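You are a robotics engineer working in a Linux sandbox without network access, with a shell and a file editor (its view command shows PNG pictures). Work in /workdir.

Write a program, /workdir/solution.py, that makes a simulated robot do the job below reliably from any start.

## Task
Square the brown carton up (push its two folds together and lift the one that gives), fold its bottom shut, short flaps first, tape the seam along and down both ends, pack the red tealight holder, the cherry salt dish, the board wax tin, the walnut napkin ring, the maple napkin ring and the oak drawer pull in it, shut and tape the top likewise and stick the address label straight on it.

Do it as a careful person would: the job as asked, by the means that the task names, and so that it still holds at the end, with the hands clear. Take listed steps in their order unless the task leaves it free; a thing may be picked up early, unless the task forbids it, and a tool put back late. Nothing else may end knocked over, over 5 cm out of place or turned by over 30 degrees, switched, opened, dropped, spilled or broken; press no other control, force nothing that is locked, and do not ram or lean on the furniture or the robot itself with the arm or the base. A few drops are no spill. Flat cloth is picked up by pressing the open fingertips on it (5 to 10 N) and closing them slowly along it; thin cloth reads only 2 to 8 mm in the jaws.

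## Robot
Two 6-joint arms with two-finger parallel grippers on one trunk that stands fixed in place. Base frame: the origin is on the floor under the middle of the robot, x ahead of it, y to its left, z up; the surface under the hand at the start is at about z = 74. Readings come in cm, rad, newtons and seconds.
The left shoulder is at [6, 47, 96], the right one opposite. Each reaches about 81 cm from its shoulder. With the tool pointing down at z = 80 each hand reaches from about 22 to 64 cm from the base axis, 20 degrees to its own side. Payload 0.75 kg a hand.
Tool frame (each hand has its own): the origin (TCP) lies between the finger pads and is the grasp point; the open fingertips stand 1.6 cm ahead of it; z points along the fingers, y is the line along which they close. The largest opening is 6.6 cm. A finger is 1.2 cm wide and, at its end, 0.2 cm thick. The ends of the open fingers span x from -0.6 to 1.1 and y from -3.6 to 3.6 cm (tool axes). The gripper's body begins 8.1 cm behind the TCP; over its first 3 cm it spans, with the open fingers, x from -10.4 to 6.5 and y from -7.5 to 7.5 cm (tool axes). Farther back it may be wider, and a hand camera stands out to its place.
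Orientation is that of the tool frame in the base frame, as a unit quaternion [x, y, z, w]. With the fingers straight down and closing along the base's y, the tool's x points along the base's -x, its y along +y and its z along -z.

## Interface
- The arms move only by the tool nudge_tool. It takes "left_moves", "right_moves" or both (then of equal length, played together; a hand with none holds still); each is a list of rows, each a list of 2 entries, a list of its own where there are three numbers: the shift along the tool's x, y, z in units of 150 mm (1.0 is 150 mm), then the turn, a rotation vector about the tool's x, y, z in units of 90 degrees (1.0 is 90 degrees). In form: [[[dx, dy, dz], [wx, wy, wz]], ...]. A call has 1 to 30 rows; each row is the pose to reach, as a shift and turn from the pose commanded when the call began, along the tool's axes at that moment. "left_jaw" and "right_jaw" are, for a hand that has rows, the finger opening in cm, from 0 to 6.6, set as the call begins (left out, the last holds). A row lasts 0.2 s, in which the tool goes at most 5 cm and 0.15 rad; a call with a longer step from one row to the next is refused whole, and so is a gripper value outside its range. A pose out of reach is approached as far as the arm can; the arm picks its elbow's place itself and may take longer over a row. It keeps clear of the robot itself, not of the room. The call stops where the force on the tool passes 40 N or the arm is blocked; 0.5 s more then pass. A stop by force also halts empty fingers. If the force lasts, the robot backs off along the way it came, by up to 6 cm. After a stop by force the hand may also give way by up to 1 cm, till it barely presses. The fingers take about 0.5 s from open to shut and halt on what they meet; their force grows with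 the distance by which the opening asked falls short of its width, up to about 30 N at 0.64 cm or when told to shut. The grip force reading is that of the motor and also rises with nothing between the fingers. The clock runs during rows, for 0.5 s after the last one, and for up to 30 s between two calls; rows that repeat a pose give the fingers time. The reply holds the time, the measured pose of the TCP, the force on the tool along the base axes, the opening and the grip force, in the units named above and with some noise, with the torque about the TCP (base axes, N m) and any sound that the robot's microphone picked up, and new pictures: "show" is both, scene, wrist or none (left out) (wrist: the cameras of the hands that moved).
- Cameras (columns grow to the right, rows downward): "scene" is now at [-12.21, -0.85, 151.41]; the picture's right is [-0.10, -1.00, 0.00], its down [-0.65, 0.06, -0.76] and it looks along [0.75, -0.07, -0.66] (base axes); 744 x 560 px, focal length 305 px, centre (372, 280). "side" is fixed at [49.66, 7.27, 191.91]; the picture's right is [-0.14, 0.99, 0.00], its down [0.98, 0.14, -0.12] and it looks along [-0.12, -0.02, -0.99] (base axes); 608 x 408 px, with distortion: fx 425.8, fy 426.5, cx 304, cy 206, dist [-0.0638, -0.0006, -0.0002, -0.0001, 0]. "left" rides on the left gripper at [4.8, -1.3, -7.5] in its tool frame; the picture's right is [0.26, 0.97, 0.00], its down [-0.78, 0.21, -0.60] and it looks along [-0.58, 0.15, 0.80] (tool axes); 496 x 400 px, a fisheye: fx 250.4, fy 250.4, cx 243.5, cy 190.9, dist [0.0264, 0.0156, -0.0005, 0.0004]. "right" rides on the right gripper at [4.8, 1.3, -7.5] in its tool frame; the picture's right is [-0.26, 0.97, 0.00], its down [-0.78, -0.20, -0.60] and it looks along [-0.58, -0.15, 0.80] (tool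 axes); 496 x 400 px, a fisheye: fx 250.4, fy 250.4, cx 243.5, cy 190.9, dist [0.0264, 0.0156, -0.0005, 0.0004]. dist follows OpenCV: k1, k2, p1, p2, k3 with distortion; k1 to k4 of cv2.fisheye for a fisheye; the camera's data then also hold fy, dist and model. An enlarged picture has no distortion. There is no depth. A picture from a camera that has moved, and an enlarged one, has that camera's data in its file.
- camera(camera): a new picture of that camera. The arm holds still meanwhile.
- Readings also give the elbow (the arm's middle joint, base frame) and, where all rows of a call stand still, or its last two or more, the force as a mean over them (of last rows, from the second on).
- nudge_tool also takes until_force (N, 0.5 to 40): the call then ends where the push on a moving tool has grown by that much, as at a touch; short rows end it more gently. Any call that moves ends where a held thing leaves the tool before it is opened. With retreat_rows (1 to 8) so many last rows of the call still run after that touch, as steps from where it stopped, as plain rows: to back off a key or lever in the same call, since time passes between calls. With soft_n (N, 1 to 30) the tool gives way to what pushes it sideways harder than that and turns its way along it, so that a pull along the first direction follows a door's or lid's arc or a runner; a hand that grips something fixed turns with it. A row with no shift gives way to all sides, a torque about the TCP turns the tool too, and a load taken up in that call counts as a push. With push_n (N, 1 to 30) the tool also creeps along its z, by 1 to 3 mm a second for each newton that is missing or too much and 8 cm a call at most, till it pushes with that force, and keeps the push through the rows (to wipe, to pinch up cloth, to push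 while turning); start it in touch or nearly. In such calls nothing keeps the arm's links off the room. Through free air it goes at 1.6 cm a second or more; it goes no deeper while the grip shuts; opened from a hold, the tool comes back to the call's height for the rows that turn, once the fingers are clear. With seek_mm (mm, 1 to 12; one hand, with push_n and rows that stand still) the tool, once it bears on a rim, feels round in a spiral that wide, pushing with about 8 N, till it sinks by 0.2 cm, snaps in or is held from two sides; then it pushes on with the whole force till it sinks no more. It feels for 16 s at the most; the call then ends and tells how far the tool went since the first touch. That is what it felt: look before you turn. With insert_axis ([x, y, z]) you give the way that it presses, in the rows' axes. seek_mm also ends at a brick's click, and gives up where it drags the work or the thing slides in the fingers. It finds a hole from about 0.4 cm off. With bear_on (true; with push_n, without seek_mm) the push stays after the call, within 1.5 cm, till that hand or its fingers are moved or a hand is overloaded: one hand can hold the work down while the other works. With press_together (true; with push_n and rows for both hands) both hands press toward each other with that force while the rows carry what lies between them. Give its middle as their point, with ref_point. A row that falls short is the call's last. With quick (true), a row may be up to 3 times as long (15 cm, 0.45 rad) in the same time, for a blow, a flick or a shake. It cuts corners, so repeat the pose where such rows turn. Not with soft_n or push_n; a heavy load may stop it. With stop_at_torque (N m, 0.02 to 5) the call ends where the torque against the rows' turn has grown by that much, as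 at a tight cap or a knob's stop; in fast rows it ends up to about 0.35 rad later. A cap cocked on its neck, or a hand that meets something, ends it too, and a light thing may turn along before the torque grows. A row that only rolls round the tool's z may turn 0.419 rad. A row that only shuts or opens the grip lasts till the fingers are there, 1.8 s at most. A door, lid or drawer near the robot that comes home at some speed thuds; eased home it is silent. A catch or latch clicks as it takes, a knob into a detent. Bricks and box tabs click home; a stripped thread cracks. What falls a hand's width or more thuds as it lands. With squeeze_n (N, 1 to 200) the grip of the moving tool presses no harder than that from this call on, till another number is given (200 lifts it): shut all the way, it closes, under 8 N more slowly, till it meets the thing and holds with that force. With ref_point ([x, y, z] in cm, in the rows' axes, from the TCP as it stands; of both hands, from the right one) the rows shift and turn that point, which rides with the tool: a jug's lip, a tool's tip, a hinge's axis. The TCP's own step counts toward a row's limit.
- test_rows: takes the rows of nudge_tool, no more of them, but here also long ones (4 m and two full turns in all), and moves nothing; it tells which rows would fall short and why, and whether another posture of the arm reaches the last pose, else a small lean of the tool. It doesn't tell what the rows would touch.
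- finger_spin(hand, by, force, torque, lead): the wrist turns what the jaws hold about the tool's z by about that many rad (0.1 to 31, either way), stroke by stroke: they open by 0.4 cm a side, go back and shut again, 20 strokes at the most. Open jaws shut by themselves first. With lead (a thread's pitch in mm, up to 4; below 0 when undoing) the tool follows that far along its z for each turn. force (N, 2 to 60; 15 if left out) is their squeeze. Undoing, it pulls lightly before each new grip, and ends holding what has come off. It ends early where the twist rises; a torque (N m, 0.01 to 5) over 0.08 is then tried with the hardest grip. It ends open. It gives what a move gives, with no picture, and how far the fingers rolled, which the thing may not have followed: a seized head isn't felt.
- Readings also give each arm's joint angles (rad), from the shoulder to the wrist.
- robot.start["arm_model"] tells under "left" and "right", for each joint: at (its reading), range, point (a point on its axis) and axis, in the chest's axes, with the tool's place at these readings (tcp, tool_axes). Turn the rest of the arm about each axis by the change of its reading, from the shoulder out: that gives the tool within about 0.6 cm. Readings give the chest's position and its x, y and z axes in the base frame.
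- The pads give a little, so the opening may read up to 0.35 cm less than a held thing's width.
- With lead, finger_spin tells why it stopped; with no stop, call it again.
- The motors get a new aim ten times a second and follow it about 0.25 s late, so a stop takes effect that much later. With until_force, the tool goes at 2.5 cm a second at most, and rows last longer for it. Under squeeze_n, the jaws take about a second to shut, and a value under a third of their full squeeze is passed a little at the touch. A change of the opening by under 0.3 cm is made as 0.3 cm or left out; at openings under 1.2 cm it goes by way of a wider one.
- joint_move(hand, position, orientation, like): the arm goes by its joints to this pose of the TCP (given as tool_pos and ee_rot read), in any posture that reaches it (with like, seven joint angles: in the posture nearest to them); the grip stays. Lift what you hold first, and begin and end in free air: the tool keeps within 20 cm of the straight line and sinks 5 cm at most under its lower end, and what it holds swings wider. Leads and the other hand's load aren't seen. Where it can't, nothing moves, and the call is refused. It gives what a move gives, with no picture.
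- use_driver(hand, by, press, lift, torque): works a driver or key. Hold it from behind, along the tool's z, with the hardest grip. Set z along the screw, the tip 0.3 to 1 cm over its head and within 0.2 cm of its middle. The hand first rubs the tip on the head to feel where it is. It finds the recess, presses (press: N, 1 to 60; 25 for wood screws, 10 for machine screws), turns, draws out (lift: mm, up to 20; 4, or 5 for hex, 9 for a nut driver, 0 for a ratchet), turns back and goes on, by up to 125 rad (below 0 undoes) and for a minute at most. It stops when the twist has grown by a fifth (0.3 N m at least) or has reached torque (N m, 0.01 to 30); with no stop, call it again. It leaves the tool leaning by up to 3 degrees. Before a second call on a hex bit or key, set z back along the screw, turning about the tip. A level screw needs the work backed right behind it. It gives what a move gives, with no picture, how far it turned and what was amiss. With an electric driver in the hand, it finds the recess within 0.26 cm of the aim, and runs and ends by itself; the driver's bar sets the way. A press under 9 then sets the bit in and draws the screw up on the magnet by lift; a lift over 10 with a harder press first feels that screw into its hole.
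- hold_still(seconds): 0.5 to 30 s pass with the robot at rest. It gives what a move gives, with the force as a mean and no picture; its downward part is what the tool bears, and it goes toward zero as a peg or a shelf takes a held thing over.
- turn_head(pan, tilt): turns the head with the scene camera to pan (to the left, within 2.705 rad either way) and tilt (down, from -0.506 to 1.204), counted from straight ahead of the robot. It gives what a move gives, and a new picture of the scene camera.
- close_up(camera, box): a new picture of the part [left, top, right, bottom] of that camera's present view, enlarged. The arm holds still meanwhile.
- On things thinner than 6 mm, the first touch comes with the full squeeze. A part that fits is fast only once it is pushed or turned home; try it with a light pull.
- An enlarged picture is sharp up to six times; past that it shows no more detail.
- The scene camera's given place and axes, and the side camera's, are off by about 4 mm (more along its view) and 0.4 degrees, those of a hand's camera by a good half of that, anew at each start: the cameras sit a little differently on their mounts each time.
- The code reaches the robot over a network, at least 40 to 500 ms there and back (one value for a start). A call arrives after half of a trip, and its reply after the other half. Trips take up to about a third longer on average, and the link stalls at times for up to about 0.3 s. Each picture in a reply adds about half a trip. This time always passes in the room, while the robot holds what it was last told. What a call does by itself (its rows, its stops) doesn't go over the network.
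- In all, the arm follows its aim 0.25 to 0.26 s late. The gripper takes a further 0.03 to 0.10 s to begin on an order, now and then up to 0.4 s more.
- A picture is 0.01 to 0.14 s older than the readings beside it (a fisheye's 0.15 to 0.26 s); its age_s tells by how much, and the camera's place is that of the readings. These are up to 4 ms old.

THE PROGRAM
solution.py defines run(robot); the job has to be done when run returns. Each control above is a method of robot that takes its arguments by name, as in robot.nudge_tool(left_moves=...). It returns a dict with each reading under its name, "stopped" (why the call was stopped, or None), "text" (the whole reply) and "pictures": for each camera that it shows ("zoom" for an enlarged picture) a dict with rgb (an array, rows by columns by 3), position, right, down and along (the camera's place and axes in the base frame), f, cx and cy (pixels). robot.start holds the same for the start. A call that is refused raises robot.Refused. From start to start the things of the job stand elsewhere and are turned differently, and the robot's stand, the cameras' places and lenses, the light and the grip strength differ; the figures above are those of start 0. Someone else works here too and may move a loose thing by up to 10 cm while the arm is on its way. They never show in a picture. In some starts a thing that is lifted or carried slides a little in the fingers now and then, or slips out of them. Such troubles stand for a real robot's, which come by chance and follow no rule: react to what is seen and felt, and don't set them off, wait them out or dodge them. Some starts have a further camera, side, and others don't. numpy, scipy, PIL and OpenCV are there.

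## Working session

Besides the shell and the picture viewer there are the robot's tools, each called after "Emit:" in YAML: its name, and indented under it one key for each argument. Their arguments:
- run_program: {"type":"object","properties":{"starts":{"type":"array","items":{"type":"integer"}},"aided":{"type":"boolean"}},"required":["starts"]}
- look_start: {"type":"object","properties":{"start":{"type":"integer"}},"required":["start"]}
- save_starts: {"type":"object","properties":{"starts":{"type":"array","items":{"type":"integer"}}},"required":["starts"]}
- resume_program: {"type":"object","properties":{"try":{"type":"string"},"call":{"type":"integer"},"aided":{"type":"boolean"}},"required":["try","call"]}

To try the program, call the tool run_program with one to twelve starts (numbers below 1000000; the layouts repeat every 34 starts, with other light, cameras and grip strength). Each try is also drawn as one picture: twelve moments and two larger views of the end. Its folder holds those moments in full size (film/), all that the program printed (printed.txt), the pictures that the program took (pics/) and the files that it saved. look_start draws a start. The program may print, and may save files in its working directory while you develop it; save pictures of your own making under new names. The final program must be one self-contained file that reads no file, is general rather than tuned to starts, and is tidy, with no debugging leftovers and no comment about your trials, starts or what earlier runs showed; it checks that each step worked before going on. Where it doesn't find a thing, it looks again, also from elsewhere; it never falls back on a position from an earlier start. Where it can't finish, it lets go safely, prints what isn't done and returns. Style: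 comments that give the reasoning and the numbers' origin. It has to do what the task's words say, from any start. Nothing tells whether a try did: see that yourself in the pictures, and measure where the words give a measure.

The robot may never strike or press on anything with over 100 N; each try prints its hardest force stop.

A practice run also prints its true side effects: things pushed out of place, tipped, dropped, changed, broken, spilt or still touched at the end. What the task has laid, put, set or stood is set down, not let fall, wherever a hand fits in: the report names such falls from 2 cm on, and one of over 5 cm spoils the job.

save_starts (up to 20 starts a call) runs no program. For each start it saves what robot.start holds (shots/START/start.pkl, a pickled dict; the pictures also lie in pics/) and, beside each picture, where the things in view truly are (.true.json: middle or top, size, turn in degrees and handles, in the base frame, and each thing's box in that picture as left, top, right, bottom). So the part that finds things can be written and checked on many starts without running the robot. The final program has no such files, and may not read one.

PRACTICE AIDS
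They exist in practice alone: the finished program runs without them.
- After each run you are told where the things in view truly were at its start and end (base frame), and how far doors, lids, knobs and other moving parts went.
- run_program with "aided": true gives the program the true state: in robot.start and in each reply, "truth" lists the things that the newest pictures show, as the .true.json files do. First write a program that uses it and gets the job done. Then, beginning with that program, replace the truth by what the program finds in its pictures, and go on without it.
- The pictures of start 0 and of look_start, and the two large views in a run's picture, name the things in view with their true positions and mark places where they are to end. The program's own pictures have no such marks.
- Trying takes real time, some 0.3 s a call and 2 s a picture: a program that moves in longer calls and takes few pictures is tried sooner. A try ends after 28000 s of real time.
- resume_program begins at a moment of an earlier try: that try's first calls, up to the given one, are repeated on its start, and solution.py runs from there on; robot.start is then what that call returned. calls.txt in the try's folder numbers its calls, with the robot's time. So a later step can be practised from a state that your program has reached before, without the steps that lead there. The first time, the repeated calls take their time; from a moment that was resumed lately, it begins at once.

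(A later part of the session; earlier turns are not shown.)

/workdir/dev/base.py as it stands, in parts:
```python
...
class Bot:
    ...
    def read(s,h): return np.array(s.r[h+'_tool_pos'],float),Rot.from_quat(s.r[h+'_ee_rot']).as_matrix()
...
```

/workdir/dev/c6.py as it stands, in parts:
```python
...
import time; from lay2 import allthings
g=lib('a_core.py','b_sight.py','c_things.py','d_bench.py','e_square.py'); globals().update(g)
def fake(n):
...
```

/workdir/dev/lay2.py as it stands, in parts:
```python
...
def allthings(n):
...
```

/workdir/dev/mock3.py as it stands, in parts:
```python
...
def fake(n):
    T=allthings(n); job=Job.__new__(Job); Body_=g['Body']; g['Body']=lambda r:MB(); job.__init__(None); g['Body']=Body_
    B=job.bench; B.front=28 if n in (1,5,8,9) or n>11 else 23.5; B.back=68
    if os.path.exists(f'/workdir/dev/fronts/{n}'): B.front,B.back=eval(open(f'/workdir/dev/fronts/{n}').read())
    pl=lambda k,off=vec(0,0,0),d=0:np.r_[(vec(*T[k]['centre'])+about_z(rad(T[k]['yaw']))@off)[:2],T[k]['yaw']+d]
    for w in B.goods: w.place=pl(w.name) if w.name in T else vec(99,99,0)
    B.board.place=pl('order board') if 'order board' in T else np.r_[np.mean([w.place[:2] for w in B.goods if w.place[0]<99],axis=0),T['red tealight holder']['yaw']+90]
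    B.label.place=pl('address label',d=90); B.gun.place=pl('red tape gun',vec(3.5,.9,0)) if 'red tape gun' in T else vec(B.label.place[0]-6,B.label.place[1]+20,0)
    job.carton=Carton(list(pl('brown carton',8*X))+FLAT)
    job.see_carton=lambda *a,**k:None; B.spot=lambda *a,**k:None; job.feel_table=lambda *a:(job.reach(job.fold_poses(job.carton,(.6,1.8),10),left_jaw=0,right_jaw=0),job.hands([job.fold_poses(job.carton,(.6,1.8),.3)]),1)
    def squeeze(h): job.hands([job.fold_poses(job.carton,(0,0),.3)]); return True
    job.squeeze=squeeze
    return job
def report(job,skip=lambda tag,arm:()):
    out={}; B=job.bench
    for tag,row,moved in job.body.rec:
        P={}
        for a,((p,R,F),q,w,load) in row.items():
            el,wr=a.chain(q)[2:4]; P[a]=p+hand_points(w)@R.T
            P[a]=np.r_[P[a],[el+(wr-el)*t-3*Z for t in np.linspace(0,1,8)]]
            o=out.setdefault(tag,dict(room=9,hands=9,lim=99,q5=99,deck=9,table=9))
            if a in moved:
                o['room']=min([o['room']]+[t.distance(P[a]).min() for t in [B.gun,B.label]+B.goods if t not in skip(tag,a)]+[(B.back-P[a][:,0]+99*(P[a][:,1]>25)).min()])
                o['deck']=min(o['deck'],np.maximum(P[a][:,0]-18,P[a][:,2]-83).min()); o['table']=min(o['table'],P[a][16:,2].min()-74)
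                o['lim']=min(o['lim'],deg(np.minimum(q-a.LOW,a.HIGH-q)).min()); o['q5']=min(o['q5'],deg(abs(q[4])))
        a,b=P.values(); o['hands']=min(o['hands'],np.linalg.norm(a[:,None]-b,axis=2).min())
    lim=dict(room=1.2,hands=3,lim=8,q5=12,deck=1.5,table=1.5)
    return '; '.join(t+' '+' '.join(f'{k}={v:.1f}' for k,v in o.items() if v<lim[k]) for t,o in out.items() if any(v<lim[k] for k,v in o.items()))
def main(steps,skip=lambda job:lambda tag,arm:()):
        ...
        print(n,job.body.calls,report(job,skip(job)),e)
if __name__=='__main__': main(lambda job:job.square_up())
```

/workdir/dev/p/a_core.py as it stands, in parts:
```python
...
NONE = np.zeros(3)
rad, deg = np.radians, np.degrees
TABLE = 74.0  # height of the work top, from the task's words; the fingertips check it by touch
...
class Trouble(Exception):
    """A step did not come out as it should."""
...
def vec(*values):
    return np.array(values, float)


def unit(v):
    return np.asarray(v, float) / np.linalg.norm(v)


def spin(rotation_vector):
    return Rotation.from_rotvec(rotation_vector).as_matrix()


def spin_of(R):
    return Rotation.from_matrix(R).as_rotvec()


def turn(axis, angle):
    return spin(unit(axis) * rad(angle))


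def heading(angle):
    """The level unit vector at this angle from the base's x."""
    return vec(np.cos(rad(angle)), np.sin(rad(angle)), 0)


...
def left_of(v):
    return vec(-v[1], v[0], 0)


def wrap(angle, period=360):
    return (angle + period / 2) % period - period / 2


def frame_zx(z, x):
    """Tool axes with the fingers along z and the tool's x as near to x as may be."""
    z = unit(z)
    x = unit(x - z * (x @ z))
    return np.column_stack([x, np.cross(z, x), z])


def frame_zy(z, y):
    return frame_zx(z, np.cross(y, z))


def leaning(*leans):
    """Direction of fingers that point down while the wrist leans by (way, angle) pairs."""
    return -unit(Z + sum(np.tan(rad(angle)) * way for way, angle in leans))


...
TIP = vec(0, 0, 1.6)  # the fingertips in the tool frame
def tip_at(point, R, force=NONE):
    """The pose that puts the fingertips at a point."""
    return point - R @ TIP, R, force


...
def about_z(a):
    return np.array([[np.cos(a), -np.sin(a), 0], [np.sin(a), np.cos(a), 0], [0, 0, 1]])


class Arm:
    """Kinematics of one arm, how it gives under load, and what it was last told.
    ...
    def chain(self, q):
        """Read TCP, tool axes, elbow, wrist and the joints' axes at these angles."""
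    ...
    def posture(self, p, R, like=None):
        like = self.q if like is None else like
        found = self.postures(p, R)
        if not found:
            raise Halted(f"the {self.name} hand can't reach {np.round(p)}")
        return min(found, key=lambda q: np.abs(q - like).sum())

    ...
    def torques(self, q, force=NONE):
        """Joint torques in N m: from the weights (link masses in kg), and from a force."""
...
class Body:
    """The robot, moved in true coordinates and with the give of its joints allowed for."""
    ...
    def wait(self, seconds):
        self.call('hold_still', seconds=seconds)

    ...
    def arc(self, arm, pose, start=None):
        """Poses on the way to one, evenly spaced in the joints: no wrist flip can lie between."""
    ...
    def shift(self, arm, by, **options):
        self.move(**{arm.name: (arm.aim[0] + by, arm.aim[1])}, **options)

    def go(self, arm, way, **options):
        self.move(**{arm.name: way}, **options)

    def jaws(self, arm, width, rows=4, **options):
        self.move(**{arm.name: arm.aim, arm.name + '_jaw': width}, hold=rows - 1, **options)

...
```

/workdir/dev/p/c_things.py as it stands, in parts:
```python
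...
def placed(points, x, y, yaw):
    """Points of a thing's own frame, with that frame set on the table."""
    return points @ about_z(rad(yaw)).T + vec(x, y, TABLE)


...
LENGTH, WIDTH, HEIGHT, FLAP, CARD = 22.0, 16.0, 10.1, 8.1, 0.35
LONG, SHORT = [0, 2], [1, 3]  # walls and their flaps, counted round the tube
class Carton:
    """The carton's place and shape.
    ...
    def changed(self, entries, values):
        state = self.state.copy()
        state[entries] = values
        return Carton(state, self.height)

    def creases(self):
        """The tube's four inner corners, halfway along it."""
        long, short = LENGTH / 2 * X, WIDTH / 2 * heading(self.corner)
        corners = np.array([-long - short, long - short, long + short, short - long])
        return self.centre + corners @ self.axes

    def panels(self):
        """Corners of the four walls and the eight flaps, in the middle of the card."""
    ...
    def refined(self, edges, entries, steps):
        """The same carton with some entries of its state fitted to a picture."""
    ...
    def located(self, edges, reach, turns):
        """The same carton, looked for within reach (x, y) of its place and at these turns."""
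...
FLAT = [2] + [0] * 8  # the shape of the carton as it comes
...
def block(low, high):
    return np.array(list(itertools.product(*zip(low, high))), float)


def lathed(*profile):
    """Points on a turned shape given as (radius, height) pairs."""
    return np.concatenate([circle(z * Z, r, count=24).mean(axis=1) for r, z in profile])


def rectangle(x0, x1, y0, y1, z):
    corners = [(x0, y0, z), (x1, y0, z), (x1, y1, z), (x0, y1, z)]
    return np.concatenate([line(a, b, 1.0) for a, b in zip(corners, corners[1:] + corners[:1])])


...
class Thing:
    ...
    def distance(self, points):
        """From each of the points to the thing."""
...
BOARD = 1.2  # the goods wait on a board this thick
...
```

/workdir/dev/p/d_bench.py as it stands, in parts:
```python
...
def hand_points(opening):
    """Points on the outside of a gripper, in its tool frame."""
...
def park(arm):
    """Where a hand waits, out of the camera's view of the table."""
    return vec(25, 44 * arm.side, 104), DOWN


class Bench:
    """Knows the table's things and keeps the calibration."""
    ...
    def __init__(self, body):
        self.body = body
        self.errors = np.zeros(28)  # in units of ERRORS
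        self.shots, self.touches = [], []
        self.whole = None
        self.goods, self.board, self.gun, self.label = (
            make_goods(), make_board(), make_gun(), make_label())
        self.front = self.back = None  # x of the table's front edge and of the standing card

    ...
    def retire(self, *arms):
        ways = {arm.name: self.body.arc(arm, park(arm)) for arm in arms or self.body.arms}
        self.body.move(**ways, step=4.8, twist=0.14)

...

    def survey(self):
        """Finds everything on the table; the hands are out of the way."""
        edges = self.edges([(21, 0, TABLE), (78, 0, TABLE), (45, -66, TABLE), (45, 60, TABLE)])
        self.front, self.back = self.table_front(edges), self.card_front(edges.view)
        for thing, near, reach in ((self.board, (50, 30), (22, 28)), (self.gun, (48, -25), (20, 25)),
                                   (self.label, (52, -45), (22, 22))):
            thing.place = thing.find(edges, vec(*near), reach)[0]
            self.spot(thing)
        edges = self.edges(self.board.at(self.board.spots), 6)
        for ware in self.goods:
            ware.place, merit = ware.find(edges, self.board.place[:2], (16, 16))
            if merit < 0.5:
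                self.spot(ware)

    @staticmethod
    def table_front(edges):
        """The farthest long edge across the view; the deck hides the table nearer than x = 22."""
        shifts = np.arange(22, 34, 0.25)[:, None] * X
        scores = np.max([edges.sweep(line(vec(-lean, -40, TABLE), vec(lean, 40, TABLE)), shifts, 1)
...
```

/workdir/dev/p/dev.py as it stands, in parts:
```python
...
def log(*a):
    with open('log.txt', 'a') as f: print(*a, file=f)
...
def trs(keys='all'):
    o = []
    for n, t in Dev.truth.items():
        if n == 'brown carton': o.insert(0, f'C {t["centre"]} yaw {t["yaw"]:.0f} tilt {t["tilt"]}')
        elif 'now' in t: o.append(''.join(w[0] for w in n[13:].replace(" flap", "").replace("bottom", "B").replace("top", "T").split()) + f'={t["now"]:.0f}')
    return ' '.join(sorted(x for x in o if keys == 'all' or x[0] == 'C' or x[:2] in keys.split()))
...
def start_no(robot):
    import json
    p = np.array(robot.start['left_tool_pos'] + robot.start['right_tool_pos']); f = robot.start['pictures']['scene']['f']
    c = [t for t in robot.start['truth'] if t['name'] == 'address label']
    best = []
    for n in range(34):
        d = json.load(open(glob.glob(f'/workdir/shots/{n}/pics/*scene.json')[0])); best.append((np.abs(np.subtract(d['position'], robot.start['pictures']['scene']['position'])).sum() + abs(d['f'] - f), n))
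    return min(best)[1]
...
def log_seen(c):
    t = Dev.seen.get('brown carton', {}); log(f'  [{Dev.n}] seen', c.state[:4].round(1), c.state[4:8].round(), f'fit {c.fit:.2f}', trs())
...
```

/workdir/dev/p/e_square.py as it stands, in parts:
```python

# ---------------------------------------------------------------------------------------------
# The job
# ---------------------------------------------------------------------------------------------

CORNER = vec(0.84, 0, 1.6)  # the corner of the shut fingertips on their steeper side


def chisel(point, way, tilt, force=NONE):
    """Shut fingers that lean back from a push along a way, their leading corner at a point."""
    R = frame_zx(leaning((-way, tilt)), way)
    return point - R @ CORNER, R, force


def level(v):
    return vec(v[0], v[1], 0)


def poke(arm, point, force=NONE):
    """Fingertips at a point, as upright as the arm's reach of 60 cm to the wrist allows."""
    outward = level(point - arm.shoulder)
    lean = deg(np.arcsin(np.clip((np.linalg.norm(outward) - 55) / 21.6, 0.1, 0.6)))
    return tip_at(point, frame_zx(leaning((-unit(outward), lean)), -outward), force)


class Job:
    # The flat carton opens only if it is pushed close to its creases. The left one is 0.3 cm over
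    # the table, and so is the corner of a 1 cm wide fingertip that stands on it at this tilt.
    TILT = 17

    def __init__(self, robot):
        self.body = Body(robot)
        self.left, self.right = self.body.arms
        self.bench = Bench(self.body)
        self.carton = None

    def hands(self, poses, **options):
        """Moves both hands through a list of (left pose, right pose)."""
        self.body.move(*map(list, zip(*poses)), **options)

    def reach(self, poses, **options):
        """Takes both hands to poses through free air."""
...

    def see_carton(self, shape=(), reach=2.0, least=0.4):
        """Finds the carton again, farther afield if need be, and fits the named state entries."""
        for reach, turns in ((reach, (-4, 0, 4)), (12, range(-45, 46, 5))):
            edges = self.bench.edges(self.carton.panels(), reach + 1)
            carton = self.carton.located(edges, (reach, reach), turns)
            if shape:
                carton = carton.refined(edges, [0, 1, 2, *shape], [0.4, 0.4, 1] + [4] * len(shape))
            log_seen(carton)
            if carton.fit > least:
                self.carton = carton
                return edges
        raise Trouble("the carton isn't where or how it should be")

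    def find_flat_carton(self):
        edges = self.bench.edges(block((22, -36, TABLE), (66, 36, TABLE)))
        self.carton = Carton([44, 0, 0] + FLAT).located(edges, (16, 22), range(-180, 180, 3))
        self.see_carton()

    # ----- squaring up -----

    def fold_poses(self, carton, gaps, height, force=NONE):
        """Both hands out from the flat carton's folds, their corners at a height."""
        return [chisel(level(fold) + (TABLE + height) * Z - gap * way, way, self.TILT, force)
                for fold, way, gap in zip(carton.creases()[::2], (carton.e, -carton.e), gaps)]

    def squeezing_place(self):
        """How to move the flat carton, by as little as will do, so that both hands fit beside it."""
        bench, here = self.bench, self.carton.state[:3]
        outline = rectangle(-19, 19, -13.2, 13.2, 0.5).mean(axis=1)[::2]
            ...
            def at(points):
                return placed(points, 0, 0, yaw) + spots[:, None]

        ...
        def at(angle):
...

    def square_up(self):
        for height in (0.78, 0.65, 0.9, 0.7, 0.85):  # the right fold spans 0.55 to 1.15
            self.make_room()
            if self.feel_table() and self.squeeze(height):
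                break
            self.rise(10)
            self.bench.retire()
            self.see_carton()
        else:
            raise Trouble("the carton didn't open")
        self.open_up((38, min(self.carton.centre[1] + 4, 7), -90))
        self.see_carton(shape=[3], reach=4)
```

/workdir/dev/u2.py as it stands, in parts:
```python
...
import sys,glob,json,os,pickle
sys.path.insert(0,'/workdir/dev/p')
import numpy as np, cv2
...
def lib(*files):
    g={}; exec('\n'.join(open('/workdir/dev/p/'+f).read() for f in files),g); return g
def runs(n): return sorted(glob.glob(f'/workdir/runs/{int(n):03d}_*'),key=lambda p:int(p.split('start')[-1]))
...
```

```bash
cd /workdir/dev/p; python3 - <<'EOF'
import re
s=open('e_square.py').read()
a=s.index('    def __init__(self, robot):'); b=s.index('    # ----- squaring up -----')
rest=s[b:].replace('    # ----- squaring up -----\n\n','')
rest=rest.replace('self.see_carton(','self.bench.see_carton(').replace('self.carton = ','self.bench.carton = ').replace('def square_up(self)','def run(self)')
head='''

# ---------------------------------------------------------------------------------------------
# What all steps of the job share
# ---------------------------------------------------------------------------------------------

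def level(v):
    return vec(v[0], v[1], 0)


def poke(arm, point, force=NONE):
    """Fingertips at a point, as upright as the arm's reach of 60 cm to the wrist allows."""
    outward = level(point - arm.shoulder)
    lean = deg(np.arcsin(np.clip((np.linalg.norm(outward) - 55) / 21.6, 0.1, 0.6)))
    return tip_at(point, frame_zx(leaning((-unit(outward), lean)), -outward), force)


def raised(pose, by):
    return pose[0] + by * Z, pose[1]


class Step:
    def __init__(self, bench):
        self.bench, self.body = bench, bench.body
        self.left, self.right = self.body.arms

    @property
    def carton(self):
        return self.bench.carton

    def hands(self, poses, **options):
        """Moves both hands through a list of (left pose, right pose)."""
        self.body.move(*map(list, zip(*poses)), **options)

    def reach(self, poses, **options):
        """Takes both hands to poses through free air."""
        self.body.move(*(self.body.arc(arm, pose) for arm, pose in zip(self.body.arms, poses)),
                       step=4.8, twist=0.14, **options)

    def fly(self, arm, pose, **options):
        """Takes one hand to a pose through free air."""
        self.body.go(arm, self.body.arc(arm, pose), step=4.8, twist=0.14, **options)

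    def rise(self, by, *arms):
        self.body.move(**{arm.name: raised(arm.aim, by) for arm in arms or self.body.arms}, step=2)


# ---------------------------------------------------------------------------------------------
# Squaring the carton up
# ---------------------------------------------------------------------------------------------

CORNER = vec(0.84, 0, 1.6)  # the corner of the shut fingertips on their steeper side


def chisel(point, way, tilt, force=NONE):
    """Shut fingers that lean back from a push along a way, their leading corner at a point."""
    R = frame_zx(leaning((-way, tilt)), way)
    return point - R @ CORNER, R, force


class Squaring(Step):
    # The flat carton opens only if it is pushed close to its creases. The left one is 0.3 cm over
    # the table, and so is the corner of a 1 cm wide fingertip that stands on it at this tilt.
    TILT = 17

'''
open('e_square.py','w').write(head+rest)
s=open('d_bench.py').read()
s=s.replace("        self.front = self.back = None","        self.carton = None\n        self.front = self.back = None")
s=s.replace('''    def survey(self):''','''    def see_carton(self, shape=(), reach=2.0, least=0.4):
        """Finds the carton again, farther afield if need be, and fits the named state entries."""
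        for reach, turns in ((reach, (-4, 0, 4)), (12, range(-45, 46, 5))):
            edges = self.edges(self.carton.panels(), reach + 1)
            carton = self.carton.located(edges, (reach, reach), turns)
            if shape:
                carton = carton.refined(edges, [0, 1, 2, *shape], [0.4, 0.4, 1] + [4] * len(shape))
            log_seen(carton)
            if carton.fit > least:
                self.carton = carton
                return edges
        raise Trouble("the carton isn't where or how it should be")

    def survey(self):''')
s=s.replace('''                self.spot(ware)

''','''                self.spot(ware)
        edges = self.edges(block((22, -36, TABLE), (66, 36, TABLE)))
        self.carton = Carton([44, 0, 0] + FLAT).located(edges, (16, 22), range(-180, 180, 3))
        self.see_carton()

''')
open('d_bench.py','w').write(s)
EOF
cat > f_turn.py <<'EOF'


# ---------------------------------------------------------------------------------------------
# Turning the carton: first onto its top flaps, later over onto its taped bottom
# ---------------------------------------------------------------------------------------------

ON_FLAPS, UPRIGHT = HEIGHT / 2 + FLAP, HEIGHT / 2 + CARD / 2  # heights of the tube's middle


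def flanks(middle, yaw, roll, tilt=0, gap=0, force=0, load=NONE):
    """Both hands level against the long walls. At roll 0 their fingers are side by side."""
    e = heading(yaw)
    n = left_of(e)
    return [tip_at(middle + side * n * (WIDTH / 2 + CARD + gap),
                   turn(e, side * tilt) @ turn(n, -roll) @ frame_zx(-side * n, -Z),
                   side * force * n + load) for side in (1, -1)]


class Turning(Step):
    SQUEEZE = 10  # lifts the carton by friction and doesn't dent it
    LAST_GRIP = 9.2, -2.5, 12  # on the upright carton: height, way along it, the hands' tilt

    def work_place(self, upright):
        """Where the carton is to stand: x, y, yaw.

        The right arm can take the gun down both end walls, and the left one reaches all of the
        carton, only near (36, 0) with the seam at -30 degrees.
        """
        bench = self.bench
        spots = np.array(list(itertools.product(np.arange(35.5, 41), np.arange(-7.0, 5), [0])))
        points = rectangle(-11.4, 11.4, -8.4, 8.4, 0.5).mean(axis=1)[::2]
        if upright:
            height, along, tilt = self.LAST_GRIP
            points = np.concatenate([points] + [
                p + hand_points(4.5) @ R.T for gap in (0, 2.5)
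                for p, R, _ in flanks(vec(along, 0, height), 0, 0, tilt, gap)])
        options = []
        for yaw in range(-39, -20, 3):
            room = np.minimum(bench.room(placed(points, 0, 0, yaw) + spots[:, None]),
                              spots[:, 0] - bench.front - 7.5)
            merit = (np.minimum(room, 1.5) - 0.04 * np.hypot(spots[:, 0] - 36, spots[:, 1])
                     - 0.02 * abs(yaw + 30))
            options += [(m, r, x, y, yaw) for m, r, (x, y, _) in zip(merit, room, spots)]
        log('work place', np.round(max(options), 1))
        return list(max(options)[2:])

    def stand_on_top_flaps(self):
        """The left hand takes the lying carton by its uppermost bottom flap and hangs it upright."""
        body, left, lying = self.body, self.left, self.carton
        standing = Carton(self.work_place(False) + [lying.corner] + [0] * 8, ON_FLAPS)
        along = HEIGHT / 2 + 5.2  # from the wall's middle to the grip, 3 cm in from the flap's edge
        grip = lying.panels()[2].mean(axis=0) - along * lying.n
        hang = standing.panels()[2].mean(axis=0) + along * Z
        # The hand comes from the left, where its arm is, and tilted, to keep its rail off the deck.
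        flat = frame_zy(turn(Z, -30) @ lying.n, Z)
        R = turn(lying.e, -12) @ flat
        hung = (np.column_stack([standing.e, -Z, standing.n]) @
                np.column_stack([lying.e, lying.n, Z]).T @ flat)
        back = grip - 7 * R[:, 2]
        self.fly(left, (back + 14 * Z, R), left_jaw=5)
        body.go(left, [(back + 2 * Z, R), (back, R), (grip + 0.2 * Z, R)], step=2)
        body.jaws(left, 0, rows=5, squeeze_n=200)
        log_hand(self, 'gripped', left)
        left.load = [(-1.0 * Z, vec(0, 0, 9))]
        body.go(left, (grip + 14 * Z, R), step=1.5)
        body.go(left, [(hang + 7 * Z, hung), (hang + 2 * Z, hung)], step=2, twist=0.1)
        left.load = []
        body.go(left, (hang - 0.2 * Z, hung, 1.5 * Z), step=0.6)
        log_hand(self, 'down', left)
        body.jaws(left, 4)
        clear = hang - 6 * hung[:, 2]
        body.go(left, [(clear, hung), (clear + 3 * Z + 10 * standing.n, hung)], step=2)
        self.bench.retire(left)
        self.bench.carton = standing
        self.bench.see_carton(shape=[3])

    def quarter_turn(self, grip, yaw, extent, goal, goal_yaw, tilt):
        """Takes the carton between both hands, rolls it toward the robot and sets it down.

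        The extent is how far the carton reaches from the grip: back, ahead and down. It stays
        just clear of the table all the way.
        """
        back, ahead, down = extent
        self.hands([flanks(grip, yaw, -90, gap=gap) for gap in (2.5, 0)], step=1.2)
        self.hands([flanks(grip, yaw, -90, force=self.SQUEEZE)], hold=1)
        log_hand(self, 'squeezed', self.left, self.right)
        poses = []
        for share in np.linspace(0, 1, 10):
            roll = rad(90 * share)
            middle = level(grip + (goal - grip) * share) + (TABLE + 2 + back * np.sin(roll) + down * np.cos(roll)) * Z
            poses.append(flanks(middle, yaw + (goal_yaw - yaw) * share, 90 * share - 90,
                                tilt * share ** 2, force=self.SQUEEZE))
        self.hands(poses, step=1.5, twist=0.09)
        self.hands([flanks(goal - 0.2 * Z, goal_yaw, 0, tilt, force=self.SQUEEZE, load=Z)], step=0.6)
        log_hand(self, 'set down', self.left, self.right)
        self.hands([flanks(goal, goal_yaw, 0, tilt, gap) for gap in (0, 2.5)], step=1)

    def turn_over(self):
        """Two quarter turns, with a rest on the end wall between them: the wrists can't roll more."""
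        carton = self.carton
        x, y, yaw = self.work_place(True)
        height, along, tilt = self.LAST_GRIP
        half = LENGTH / 2 + CARD
        grip = carton.top - 4 * Z - along * carton.e
        self.reach(flanks(grip + 9 * Z, carton.yaw, -90, 10, 4), left_jaw=4.5, right_jaw=4.5)
        rest_yaw = yaw / 2
        rest = vec(x - 1.5, (y + carton.centre[1]) / 2, TABLE + half - along)
        self.quarter_turn(grip, carton.yaw, (half - along, half + along, grip[2] - TABLE), rest, rest_yaw, 0)
        grip = rest + (height - 4) * heading(rest_yaw)
        self.hands([flanks(rest + 2.5 * Z, rest_yaw, 0, gap=2.5), flanks(grip + 2.5 * Z, rest_yaw, -90, gap=2.5)],
                   twist=0.14)
        goal = vec(x, y, TABLE + height) + along * heading(yaw)
        self.quarter_turn(grip, rest_yaw, (height, 0, half - along), goal, yaw, tilt)
        self.hands([flanks(goal + 18 * Z, yaw, 0, tilt, 5)], step=2.5)
        self.bench.retire()
        self.bench.carton = Carton([x, y, yaw, 180 - carton.corner] + [0] * 4 + [90] * 4, UPRIGHT)
        self.bench.see_carton(shape=[4, 5, 6, 7], reach=3)
EOF
cat > g_fold.py <<'EOF'


# ---------------------------------------------------------------------------------------------
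# Folding the flaps at the carton's upper end
# ---------------------------------------------------------------------------------------------

def on_flap(angle, radius, force=0):
    """A fingertip on the outer face of a flap: (inward, up) from the crease, and the flap's push."""
    along = vec(np.sin(rad(angle)), np.cos(rad(angle)))
    out = vec(-along[1], along[0])
    return radius * along + CARD * out, force * out


def in_air(inward, up):
    return vec(inward, up), vec(0, 0)


class Folding(Step):
    """Opposite flaps are always pushed at once, since the carton is too light to stay put."""

    def at_short_flaps(self, spot, push, leans):
        """Left hand at the near flap, right hand at the far one, each leaning outward.

        They also lean to their own sides, from tips on the other side of the seam, so that their
        bodies pass between the long flaps.
        """
        carton, poses = self.carton, []
        for side, lean in zip((-1, 1), leans):
            out, aside = side * carton.e, side * carton.n
            point = (carton.top + (LENGTH / 2 + CARD / 2 - spot[0]) * out + 2.5 * aside
                     + (spot[1] - 0.6) * Z)
            poses.append(tip_at(point, frame_zx(leaning((-aside, 15), (out, lean)), -aside),
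                                push[1] * Z - push[0] * out))
        return poses

    def at_long_flaps(self, spot, push, lean):
        """Each hand at the long flap on its side, leaning outward, with its block outside."""
        carton, poses = self.carton, []
        for out, block_side in ((carton.n, carton.n), (-carton.n, 0.6 * carton.e - carton.n)):
            point = carton.top + (WIDTH / 2 + CARD / 2 - spot[0]) * out + (spot[1] - 0.2) * Z
            poses.append(tip_at(point, frame_zx(leaning((out, lean)), -block_side),
                                push[1] * Z - push[0] * out))
        return poses

    def spread_long_flaps(self):
        """Bends the long flaps out and down, which makes room for the hand that packs."""
        self.reach(self.at_long_flaps(*in_air(-2, 16), 15), left_jaw=0, right_jaw=0)
        self.hands([self.at_long_flaps(*in_air(2.5, up), 12) for up in (10.5, 6.3)], step=2)
        self.hands([self.at_long_flaps(*in_air(*spot), 10)
                    for spot in ((-2, 6.3), (-5, 4.5), (-6.5, 2), (-6.5, 0.3))], step=1)
        self.body.wait(3)
        self.hands([self.at_long_flaps(*in_air(*spot), 12) for spot in ((-5, 4), (-3, 9), (-6, 15))], step=2)
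        self.bench.retire()
        self.bench.carton = self.carton.changed([4, 6], -45)
        self.bench.see_carton(shape=[4, 5, 6, 7])

    def fold_short_flaps(self):
        """A crease springs back by up to 60 degrees, so the flaps go well into the carton."""
        start = in_air(-2.8 + min(0, 6.3 * np.sin(rad(self.carton.flaps[SHORT].min()))), 6.3)
        above = [raised(pose, 7) for pose in self.at_short_flaps(*start, (15, -8))]
        self.reach([(p + 8 * side * self.carton.n, R) for (p, R), side in zip(above, (1, -1))],
                   left_jaw=0, right_jaw=0)
        self.hands([above, self.at_short_flaps(*start, (15, -8))], step=2.5)
        for angle, radius, force, leans in ((-3, 6.3, 0, (15, -8)), (10, 6.3, 8, (15, -3)),
                                            (35, 6.3, 7, (16, 5)), (65, 6.2, 7, (18, 12)),
                                            (90, 5.6, 7, (18, 14)), (115, 5, 6, (10, 9)),
                                            (138, 4.6, 6, (3, 3)), (149, 4.4, 7, (0, 0))):
            self.hands([self.at_short_flaps(*on_flap(angle, radius, force), leans)], step=1)
            log_flaps(self, f'short {angle}')
        self.body.wait(4)
        self.hands([self.at_short_flaps(*in_air(*spot), leans) for spot, leans in (
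            ((3.5, -1), (5, 3)), ((3, 5), (10, 3)), ((3, 12), (15, -8)))], step=1.5)
        self.body.move(*((arm.aim[0] + 3 * Z + 10 * arm.side * self.carton.n, arm.aim[1])
                         for arm in self.body.arms))
        log_flaps(self, 'short free')

    def fold_long_flaps(self):
        first = min(self.carton.flaps[LONG].min(), 0)
        outside = on_flap(first, 6.5)[0] + vec(-3.2, 0)
        self.reach(self.at_long_flaps(*in_air(outside[0] - 1, 16), 32))
        self.hands([self.at_long_flaps(*in_air(*outside), 32)], step=2.5)
        for angle, force in ((first, 0), (first + 12, 4), (max(first + 30, 0), 7), (35, 8), (60, 8), (80, 8), (91, 10)):
            self.hands([self.at_long_flaps(*on_flap(angle, 6.4, force), 32)], step=1)
            log_flaps(self, f'long {angle:.0f}')
        self.body.wait(6)
        self.hands([self.at_long_flaps(*in_air(*spot), 30) for spot in ((4.5, 4), (2, 8), (-4, 13))], step=2)

    def hold_shut(self):
        """The open left hand comes down astride the seam before the long flaps have sprung back far."""
        carton, body = self.carton, self.body
        R = frame_zy(-Z + 0.15 * carton.e, carton.n)
        spot = carton.top - 4 * carton.e
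        self.bench.retire(self.right)
        self.fly(self.left, tip_at(spot + 9 * Z, R), left_jaw=6.6)
        log_flaps(self, 'above')
        body.go(self.left, [tip_at(spot + 4.5 * Z, R), tip_at(spot + 0.5 * Z, R, 6 * Z), tip_at(spot, R, 15 * Z)],
                step=1)
        log_flaps(self, 'held'); log_hand(self, 'held', self.left)
        self.bench.carton = carton.changed([3, 4, 5, 6, 7], 90)

    def shut(self):
        self.fold_short_flaps()
        self.fold_long_flaps()
        self.hold_shut()
EOF
cat > h_tape.py <<'EOF'


# ---------------------------------------------------------------------------------------------
# Taping
# ---------------------------------------------------------------------------------------------

def gun_axes(pitch, e):
    """The gun's own x, y and z when it stands over a line along e, its head down by the pitch."""
    x = e * np.cos(rad(pitch)) - Z * np.sin(rad(pitch))
    y = e * np.sin(rad(pitch)) + Z * np.cos(rad(pitch))
    return np.column_stack([x, y, np.cross(x, y)])


class Taping(Step):
    # In the gun's frame (see make_gun): the roller's middle, the grip close behind the head, where
    # the weight twists it least, and the middle of the gun's 0.42 kg.
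    ROLLER, GRIP, WEIGHT = vec(10.6, -6, 2.9), vec(-9.1, -2.6, 2.3), vec(-1.9, -1, 2.4)
    # Fingers across the handle, slanted toward the head so that the wrist can follow all pitches.
    HELD = frame_zy(vec(np.sin(rad(30)), 0, -np.cos(rad(30))), -Y)
    GIVE = 0.095  # N m that the pads take for each degree that the gun twists between them
    HULL = np.concatenate([lathed((5.3, 0.5), (5.3, 5.3)), lathed((1.22, 0.3), (1.22, 5.4)) + level(ROLLER),
                           block((-7, -5.4, 0), (0.6, 2, 0)), block((10, -6.6, 0), (10.9, -5.4, 0))])

    def __init__(self, bench):
        super().__init__(bench)
        self.held, self.grip = self.HELD, self.GRIP
        self.way_up = []

    def holding(self, roller, axes, force=NONE):
        """The hand's pose for a place of the roller, the gun's axes and a push on the roller."""
        lever = axes @ (self.ROLLER - self.grip)
        twist = np.cross(lever, force) @ axes[:, 2] / 100 / self.GIVE
        return roller - lever, turn(axes[:, 2], -twist) @ axes @ self.held, force

    def take_gun(self):
        """Lifted flat, the gun would swing in the jaws; so its head stays down till it stands."""
        body, right, gun = self.body, self.right, self.bench.gun
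        seen = None
        while seen is None or np.abs(gun.place - seen).max() > 1.5:
            seen = gun.place
            self.fly(right, (gun.at(self.GRIP) + 14 * Z, about_z(rad(seen[2])) @ self.HELD), right_jaw=5)
            self.bench.spot(gun)
        lying, roller = about_z(rad(gun.place[2])), gun.at(self.ROLLER)
        pose = self.holding(roller, lying)
        body.go(right, [raised(pose, 8), raised(pose, 2), pose], step=1.5)
        body.jaws(right, 0, rows=6, squeeze_n=200)
        log_hand(self, 'gun gripped', right)
        if body.opening(right) < 1.5:
            raise Trouble("the fingers missed the gun's handle")
        right.load = [(-0.42 * 9.81 * Z, self.HELD.T @ (self.WEIGHT - self.GRIP))]
        right.push_at = self.HELD.T @ (self.ROLLER - self.GRIP)
        swing = spin_of(gun_axes(65, lying[:, 0]) @ lying.T)
        self.way_up = [pose]
        for share in np.linspace(0.1, 1, 10):
            axes = spin(swing * share) @ lying
            height = np.interp(share, [0, 0.2, 0.5, 1], [0, 0.6, 0.8, 8]) - ((self.HULL - self.ROLLER) @ axes[2]).min()
            self.way_up.append(self.holding(level(roller) + (TABLE + height) * Z, axes))
        body.go(right, self.way_up, step=1.5, twist=0.07)
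        log_gun(self, 'stands')

    def return_gun(self):
        body, right = self.body, self.right
        body.go(right, [raised(self.way_up[-1], 6), self.way_up[-1]], step=2, twist=0.07)
        body.go(right, self.way_up[::-1], step=1.5, twist=0.07)
        right.load, right.push_at = [], TIP
        body.jaws(right, 5)
        self.rise(14, right)
        self.bench.retire(right)

    def roll(self, *spots, step=0.7, twist=0.05):
        """Takes the roller through spots: along the seam, up from the top, pitch, push along, push up."""
        carton = self.carton
        self.body.heard = []
        self.body.go(self.right, [
            self.holding(carton.top + along * carton.e + up * Z, gun_axes(pitch, carton.e),
                         push_along * carton.e + push_up * Z)
            for along, up, pitch, push_along, push_up in spots], step=step, twist=twist)
        log_gun(self, str(spots[-1]))

    def hold_aside(self):
        """The left hand leaves the seam to the gun and presses near the long wall instead."""
        carton, body = self.carton, self.body
        p, R, _ = self.left.aim
        body.go(self.left, [(p + 1.5 * Z, R), (p + 5 * Z - carton.e + 2 * carton.n, R),
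                            (p + 6 * Z + 10 * carton.n, R)], step=2)
        R = frame_zx(leaning((carton.n, 38)), -carton.n)
        spot = carton.top + 6.5 * carton.n
        self.fly(self.left, tip_at(spot + 5 * Z + 2.5 * carton.n, R), left_jaw=0)
        body.go(self.left, [tip_at(spot + 1.5 * Z, R), tip_at(spot + 0.2 * Z, R, 18 * Z)], step=1)

    def lay_strip(self):
        """Up the far wall, along the seam and down the near wall, with the roller lifted at the edges."""
        carton, body = self.carton, self.body
        wall, top = LENGTH / 2 + CARD + 1.25, 1.35  # the roller's middle when it touches them
        body.go(self.right, [self.holding(carton.top + along * carton.e + aside * carton.n + 4 * Z,
                                          gun_axes(pitch, carton.e))
                             for along, aside, pitch in ((16, -16, 75), (17, 0, 85))], step=2.5, twist=0.06)
        self.roll((wall + 1.5, -2.6, 92, 0, 0), step=2)
        self.roll((wall, -2.6, 103, 0, 0))
        self.roll((wall, -2.6, 103, 7, 0))
        self.roll((wall, -1.3, 103, 7, 0))
        self.roll((wall, -1.3, 100, 0, 0), (wall + 0.5, 0.5, 97, 0, 0), (wall - 0.5, 2.6, 95, 0, 0), (8.3, 2.6, 90, 0, 0))
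        self.roll((8.3, top, 90, 0, 8))
        self.roll((6.5, top, 88, 0, 8))
        self.hold_aside()
        self.roll((0, top, 82, 0, 8))
        self.roll((-8.5, top, 72, 0, 8))
        self.roll((-8.5, top, 72, 0, 0), (-9, 2.6, 68, 0, 0), (-14, 2.3, 50, 0, 0))
        self.roll((-14, -1.3, 35, 0, 0), (-wall, -1.3, 35, 0, 0))
        self.roll((-wall, -1.3, 35, -6, 0))
        self.roll((-wall, -4.8, 35, -6, 0), step=0.4)
        # Drawn 10 cm away from where it last stuck, the tape parts at the blade.
        self.roll((-wall, -4.7, 35, 0, 0), (-wall - 2, -4, 45, 0, 0))
        self.roll((-16, 0, 65, 0, 0), (-16, 7, 75, 0, 0), step=2, twist=0.08)
        body.go(self.right, self.holding(carton.top - 12 * carton.e - 20 * carton.n + 8 * Z,
                                         gun_axes(70, carton.e)), step=2)
        log_gun(self, 'away')

    def run(self):
        """Tapes the flaps that the left hand holds shut."""
        self.take_gun()
        self.lay_strip()
        self.rise(3, self.left)
        self.body.shift(self.left, 11 * Z + 6 * self.carton.n)
        self.bench.retire(self.left)
        self.return_gun()
EOF
cat > i_pack.py <<'EOF'


# ---------------------------------------------------------------------------------------------
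# Packing
# ---------------------------------------------------------------------------------------------

class Packing(Step):
    # Two rows of three, along and across the carton, in the order of make_goods: the wide wares
    # go into the row on the left hand's side.
    SLOTS = [(-6, 2.9), (0, 2.9), (6, 2.9), (-6, -2.9), (0, -2.9), (6, -2.9)]
    GRIP = 1.9  # height over a ware's foot at which the pads take it

    @staticmethod
    def hand_axes(e, along, roll):
        """Fingers that close across e. They lean away from the nearer end wall, and so does the block."""
        side, lean = (-1, 18) if along > 3 else (1, 18) if along < -3 else (1, -12)
        return turn(e, roll) @ turn(left_of(e), side * lean) @ frame_zx(-Z, -side * e)

    @staticmethod
    def gripping(point, R):
        return point - 0.7 * R[:, 2], R

    def grasp(self, ware, along, waiting):
        """The hand's axes at a ware: with room for both fingers, and little roll on to its slot."""
        point = ware.at((BOARD + self.GRIP) * Z)
        others = [thing for thing in waiting if thing is not ware]
        options = []
        for yaw in ware.place[2] + np.arange(0, 360, ware.period or 10):
            R = self.hand_axes(heading(yaw), along, 0)
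            ease = min(self.left.ease(*raised(self.gripping(point, R), by)) for by in (0, 14))
            fingers = self.gripping(point, R)[0] + hand_points(6.6)[:12] @ R.T
            fingers = np.concatenate([fingers, 2 * point - fingers + 2 * (fingers[:, 2:] - point[2]) * Z])
            room = min([thing.distance(fingers).min() for thing in others] + [1.2])
            options.append((room + min(ease, 15) / 3 - 0.003 * abs(wrap(yaw - self.carton.yaw)), yaw))
        return point, self.hand_axes(heading(max(options)[1]), along, 0)

    def pick(self, ware, along, waiting):
        body, left = self.body, self.left
        seen = None
        while seen is None or np.abs(ware.place - seen)[:2].max() > 1:
            seen = ware.place
            self.fly(left, raised(self.gripping(*self.grasp(ware, along, waiting)), 14), left_jaw=6.6)
            self.bench.spot(ware)
        pose = self.gripping(*self.grasp(ware, along, waiting))
        body.go(left, [raised(pose, 8), raised(pose, 3.5)], step=2.5)
        body.go(left, pose, step=1)
        body.jaws(left, 0, rows=6, squeeze_n=20)
        log_hand(self, ware.name, left)
        body.go(left, raised(pose, 18), step=3)

    def put(self, ware, along, across):
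        body, left, carton = self.body, self.left, self.carton
        width, roll = body.opening(left), 18 * np.sign(across)  # the roll keeps the rail off the long wall
        R = self.hand_axes(carton.e, along, roll)
        slot = level(carton.centre + along * carton.e + across * carton.n)
        slot[2] = TABLE + 2 * CARD + self.GRIP + 0.45 * width * np.sin(rad(18)) + 0.1
        above = level(carton.centre + 0.6 * along * carton.e + 0.5 * across * carton.n) + (TABLE + 21.5) * Z
        above = self.gripping(above, turn(carton.e, -8) @ spin(spin_of(R @ self.hand_axes(carton.e, along, roll).T)) @ self.hand_axes(carton.e, along, 0))
        self.fly(left, above)
        pose = self.gripping(slot, R)
        body.go(left, [raised(pose, 9), raised(pose, 2)], step=2)
        body.go(left, pose, step=0.7)
        log_hand(self, 'in', left)
        body.jaws(left, min(6.6, width + 0.8))
        body.go(left, [raised(pose, 9), above], step=2)
        log_goods(self)

    def run(self):
        waiting = list(self.bench.goods)
        for ware, (along, across) in zip(self.bench.goods, self.SLOTS):
            self.pick(ware, along, waiting)
            self.put(ware, along, across)
            waiting.remove(ware)
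        self.bench.retire(self.left)
        self.bench.see_carton(shape=[4, 5, 6, 7])
EOF
cat > j_label.py <<'EOF'


# ---------------------------------------------------------------------------------------------
# The label
# ---------------------------------------------------------------------------------------------

def nipping(way, tilt):
    """Fingers that point along a way, tilted down, one over the other."""
    return frame_zx(way * np.cos(rad(tilt)) - Z * np.sin(rad(tilt)), -left_of(way))


class Labelling(Step):
    NIP = vec(-3.6, 0, 7.5)  # 1.4 cm in from the end that overhangs the feeder's peel bar
    FLIPPED = vec(0, -0.3, 2.6, 0, -1, 1.5)  # so near its shoulder the hand lies level with the wrist bent up

    def take(self):
        body, right, label = self.body, self.right, self.bench.label
        self.bench.spot(label)
        way, spot = heading(label.place[2]), label.at(self.NIP)
        R = nipping(way, 22)
        body.swing(right, tip_at(spot - 5 * way + 14 * Z, R), like=self.FLIPPED)
        body.go(right, [tip_at(spot - 5 * way + 2 * Z, R), tip_at(spot - 3 * way, R)], step=2, right_jaw=2.6)
        body.go(right, tip_at(spot, R), step=1)
        body.jaws(right, 0, rows=6, squeeze_n=200)
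        log_label(self, 'nipped')
        body.go(right, [tip_at(spot - back * way + up * Z, R)
                        for back, up in ((1, 0.5), (3, 1.5), (6, 4), (8, 9), (8, 16))], step=0.7)
        log_label(self, 'peeled')

    def stick(self):
        """Lays the label on the right long flap, far end first, and presses it on bit by bit."""
        body, left, right, carton = self.body, self.left, self.right, self.carton
        e, middle = carton.e, carton.top - 4.1 * carton.n + 0.1 * Z
        R, pressing = nipping(e, 35), frame_zx(leaning((carton.n, 38)), -carton.n)

        def press(along):
            spot = middle + along * e
            body.go(left, [tip_at(spot + 2 * Z, pressing), tip_at(spot + Z, pressing),
                           tip_at(spot, pressing, 8 * Z)], step=1)

        def release():
            body.go(left, (left.aim[0] + 2 * Z, pressing), step=1)

        body.go(right, body.arc(right, tip_at(middle - 1.5 * e + 11 * Z, R)), step=3, twist=0.1)
        log_label(self, 'above')
        body.go(right, [tip_at(middle + along * e + up * Z, R) for along, up in (
            (-1.5, 7), (-1.8, 5.5), (-2.6, 3.5), (-3.3, 1.8), (-3.5, 1.2))], step=1)
        log_label(self, 'laid')
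        self.fly(left, tip_at(middle + 3 * e + 7 * Z + 2 * carton.n, pressing), left_jaw=0)
        press(3.5)
        release()
        press(1)
        body.jaws(right, 0.8, rows=5)
        body.go(right, [tip_at(middle - 6 * e + 1.5 * Z, R), tip_at(middle - 8 * e + 6 * Z, R)], step=0.7)
        self.rise(6, right)
        self.bench.retire(right)
        for along in (-1.5, -4):
            release()
            press(along)
        release()
        body.shift(left, 12 * Z + 12 * carton.n)
        self.bench.retire(left)
        log_label(self, 'stuck')

    def run(self):
        self.take()
        self.stick()
EOF
cat > k_job.py <<'EOF'


def steps(bench):
    turning, folding = Turning(bench), Folding(bench)
    return [('square', Squaring(bench).run), ('stand', turning.stand_on_top_flaps), ('shut1', folding.shut),
            ('tape1', Taping(bench).run), ('over', turning.turn_over), ('spread', folding.spread_long_flaps),
            ('pack', Packing(bench).run), ('shut2', folding.shut), ('tape2', Taping(bench).run),
            ('label', Labelling(bench).run)]
EOF
cd ..; cat > mock4.py <<'EOF'
"""kinematic dry run of the whole job: python3 mock4.py [layouts] ; W=x,y,yaw env forces the work place"""
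from u2 import *
import traceback,re; from lay2 import allthings
FILES=sorted(f for f in os.listdir('/workdir/dev/p') if f[1]=='_' and f.endswith('.py'))
g=lib(*FILES); globals().update(g)
for k in set(re.findall(r'\b(log\w*)\(',''.join(open('/workdir/dev/p/'+f).read() for f in FILES)))-{'log1p'}: g[k]=lambda *a,**k:''
SKIP=('hands','reach','rise','fly','run','roll','go','move','plan','shift','jaws','<listcomp>','<genexpr>','press','release','arc','posture','swing')
def where(st): return [f.name for f in st if f.filename=='<string>' and f.name not in SKIP][-1:]
class MB(Body):
    def __init__(s):
        s.left,s.right=s.arms=Arm('left',1),Arm('right',-1); s.heard=[]; s.rec=[]; s.tag=''; s.w={'left':6.6,'right':6.6}; s.calls=0
        for a in s.arms: a.q=a.posture(*park(a),like=a.NATURAL); a.aim=park(a)+(NONE,); a.sent=a.chain(a.q)[:2]
    def call(s,c,**k): s.calls+=1; return dict(stopped=None,text='')
    def joints(s,a): return a.q,NONE
    def angles(s,a): return a.q
    def opening(s,a): return max(s.w[a.name],{'tape1':2.17,'tape2':2.17,'pack':5}.get(s.tag,0))
    def move(s,*a,**k):
        for h in s.w: s.w[h]=k.get(h+'_jaw',s.w[h])
        return Body.move(s,*a,**k)
    def plan(s,ways,*a):
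        rows=Body.plan(s,ways,*a); tag=s.tag+'.'+''.join(where(traceback.extract_stack()))
        for r in rows: s.rec.append((tag,{a:(r[a][1:3] if a in r else (a.aim,a.q))+(s.w[a.name],a.torques(r[a][2])[0][1]*(r[a][3][1]<0) if a in r and a.load else 0) for a in s.arms},list(r),s.bench.carton,s.gone[:]))
        return rows
def fake(n):
    T=allthings(n); B=Bench(MB()); B.body.bench=B; B.body.gone=[]; B.front=28 if n in (1,5,8,9) or n>11 else 23.5; B.back=68
    pl=lambda k,off=vec(0,0,0),d=0:np.r_[(vec(*T[k]['centre'])+about_z(rad(T[k]['yaw']))@off)[:2],T[k]['yaw']+d]
    for w in B.goods: w.place=pl(w.name) if w.name in T else vec(99,99,0)
    B.board.place=pl('order board') if 'order board' in T else np.r_[np.mean([w.place[:2] for w in B.goods if w.place[0]<99],axis=0),T['red tealight holder']['yaw']+90]
    B.label.place=pl('address label',d=90); B.gun.place=pl('red tape gun',vec(3.5,.9,0)) if 'red tape gun' in T else vec(B.label.place[0]-6,B.label.place[1]+20,0)
    if os.path.exists(f'/workdir/dev/fronts/{n}'):
        d=eval(open(f'/workdir/dev/fronts/{n}').read()); B.front,B.back=d['front'],d['back']
        for t in [B.gun,B.board,B.label]+B.goods: t.place=vec(*d[t.name])
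    B.carton=Carton(list(pl('brown carton',8*X))+FLAT); B.see_carton=B.spot=lambda *a,**k:None
    return B
Squaring.feel_table=lambda s:(s.reach(s.fold_poses(s.carton,(.6,1.8),10),left_jaw=0,right_jaw=0),s.hands([s.fold_poses(s.carton,(.6,1.8),.3)]),1)
Squaring.squeeze=lambda s,h:(s.hands([s.fold_poses(s.carton,(0,0),.3)]),1)
_pick=Packing.pick
def pick(s,ware,*a): s.body.gone.append(ware); return _pick(s,ware,*a)
Packing.pick=pick
def panel_gap(c,P):
    q=c.panels(); a,b=q[:,1]-q[:,0],q[:,3]-q[:,0]; d=P[:,None]-q[:,0]
    s=np.clip((d*a).sum(-1)/(a*a).sum(-1),0,1); t=np.clip((d*b).sum(-1)/(b*b).sum(-1),0,1)
    return np.linalg.norm(d-s[...,None]*a-t[...,None]*b,axis=-1).min()-0.17
def report(B,lim=dict(room=0.9,hands=2,lim=6,q5=8,deck=1.0,table=1.0,wall=2,tau=0,box=1.5)):
    out={}
    for tag,row,moved,c,gone in B.body.rec:
        P={}
        for a,((p,R,F),q,w,tau) in row.items():
            el,wr=a.chain(q)[2:4]; P[a]=np.r_[p+hand_points(w)@R.T,[el+(wr-el)*t-3*Z for t in np.linspace(0,1,8)]]
            o=out.setdefault(tag,{k:99 for k in lim})
            if a in moved:
                skip=gone+([B.gun] if tag[:4]=='tape' else [])+([B.label] if tag=='label.take' else [])
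                new=dict(room=min([t.distance(P[a]).min() for t in [B.gun,B.label]+B.goods if t not in skip]+[(B.back-P[a][:,0]+99*(P[a][:,1]>25)+99*(P[a][:,1]<-30)).min()]),
                    deck=np.maximum(P[a][:,0]-18,P[a][:,2]-83).min(),table=P[a][16:,2].min()-74,lim=deg(np.minimum(q-a.LOW,a.HIGH-q)).min(),q5=deg(abs(q[4])),wall=P[a][:,1].min()+65,tau=11-tau,
                    box=panel_gap(c,P[a]) if 'retire' in tag and tag[:5] not in('squar','stand','over.') else 99)
                for k in new: o[k]=min(o[k],new[k])
        a,b=P.values(); o['hands']=min(o['hands'],np.linalg.norm(a[:,None]-b,axis=2).min())
    return '; '.join(t[:14]+' '+' '.join(f'{k}={v:.1f}' for k,v in o.items() if v<lim[k]) for t,o in out.items() if any(v<lim[k] for k,v in o.items()))
def dry(n,W=None,only=None):
    B=fake(n); e=''; Ws=[]
    wp=Turning.work_place
    def place(s,u): Ws.append(list(W) if W else wp(s,u)); return Ws[-1]
    Turning.work_place=place
    for tag,f in steps(B):
        B.body.tag=tag
        try: f()
        except Trouble as t:
            e+=f' !{tag}.{"".join(where(traceback.extract_tb(t.__traceback__)))}: {t}'
            for a in B.body.arms: a.q=a.posture(*park(a),like=a.NATURAL); a.aim=park(a)+(NONE,); a.sent=a.chain(a.q)[:2]; a.load=[]
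            if tag in('square','stand','over'): break
    Turning.work_place=wp
    return f'{n} {np.array(Ws).ravel().round().astype(int).tolist()} {report(B)}{e}'.replace('. ',' ')
if __name__=='__main__':
    from multiprocessing import Pool
    with Pool(2) as p:
        for r in p.imap(dry,[int(a) for a in sys.argv[1:]] or range(34)): print(r)
EOF
time OMP_NUM_THREADS=1 python3 mock4.py 27 0 5 11
```

```text
27 [38, 0, -30, 40, 0, -24] tape1.take_gun deck=0.4; tape1.return_g deck=0.4; over.quarter_t room=0.5 lim=0.3 !shut1.fold_short_flaps: the right hand can't reach [ 49  -7 107.] !over.quarter_turn: the right wrist would flip near [33 -8 85.]
0 [36, 0, -30, 40, 0, -24] over.quarter_t lim=0.3 !shut1.fold_short_flaps: the right hand can't reach [ 48  -7 107.] !over.quarter_turn: the right wrist would flip near [33 -8 85.]
5 [38, 0, -30, 40, 0, -24] over.quarter_t lim=0.3 !shut1.fold_short_flaps: the right hand can't reach [ 49  -7 107.] !over.quarter_turn: the right wrist would flip near [33 -8 85.]
11 [36, 0, -30, 40, 0, -24] tape1.take_gun deck=0.9; tape1.return_g deck=0.9; over.quarter_t room=0.5 lim=0.3 !shut1.fold_short_flaps: the right hand can't reach [ 48  -7 107.] !over.quarter_turn: the right wrist would flip near [33 -8 85.]
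real	0m5.199s
user	0m9.199s
sys	0m0.095s
```

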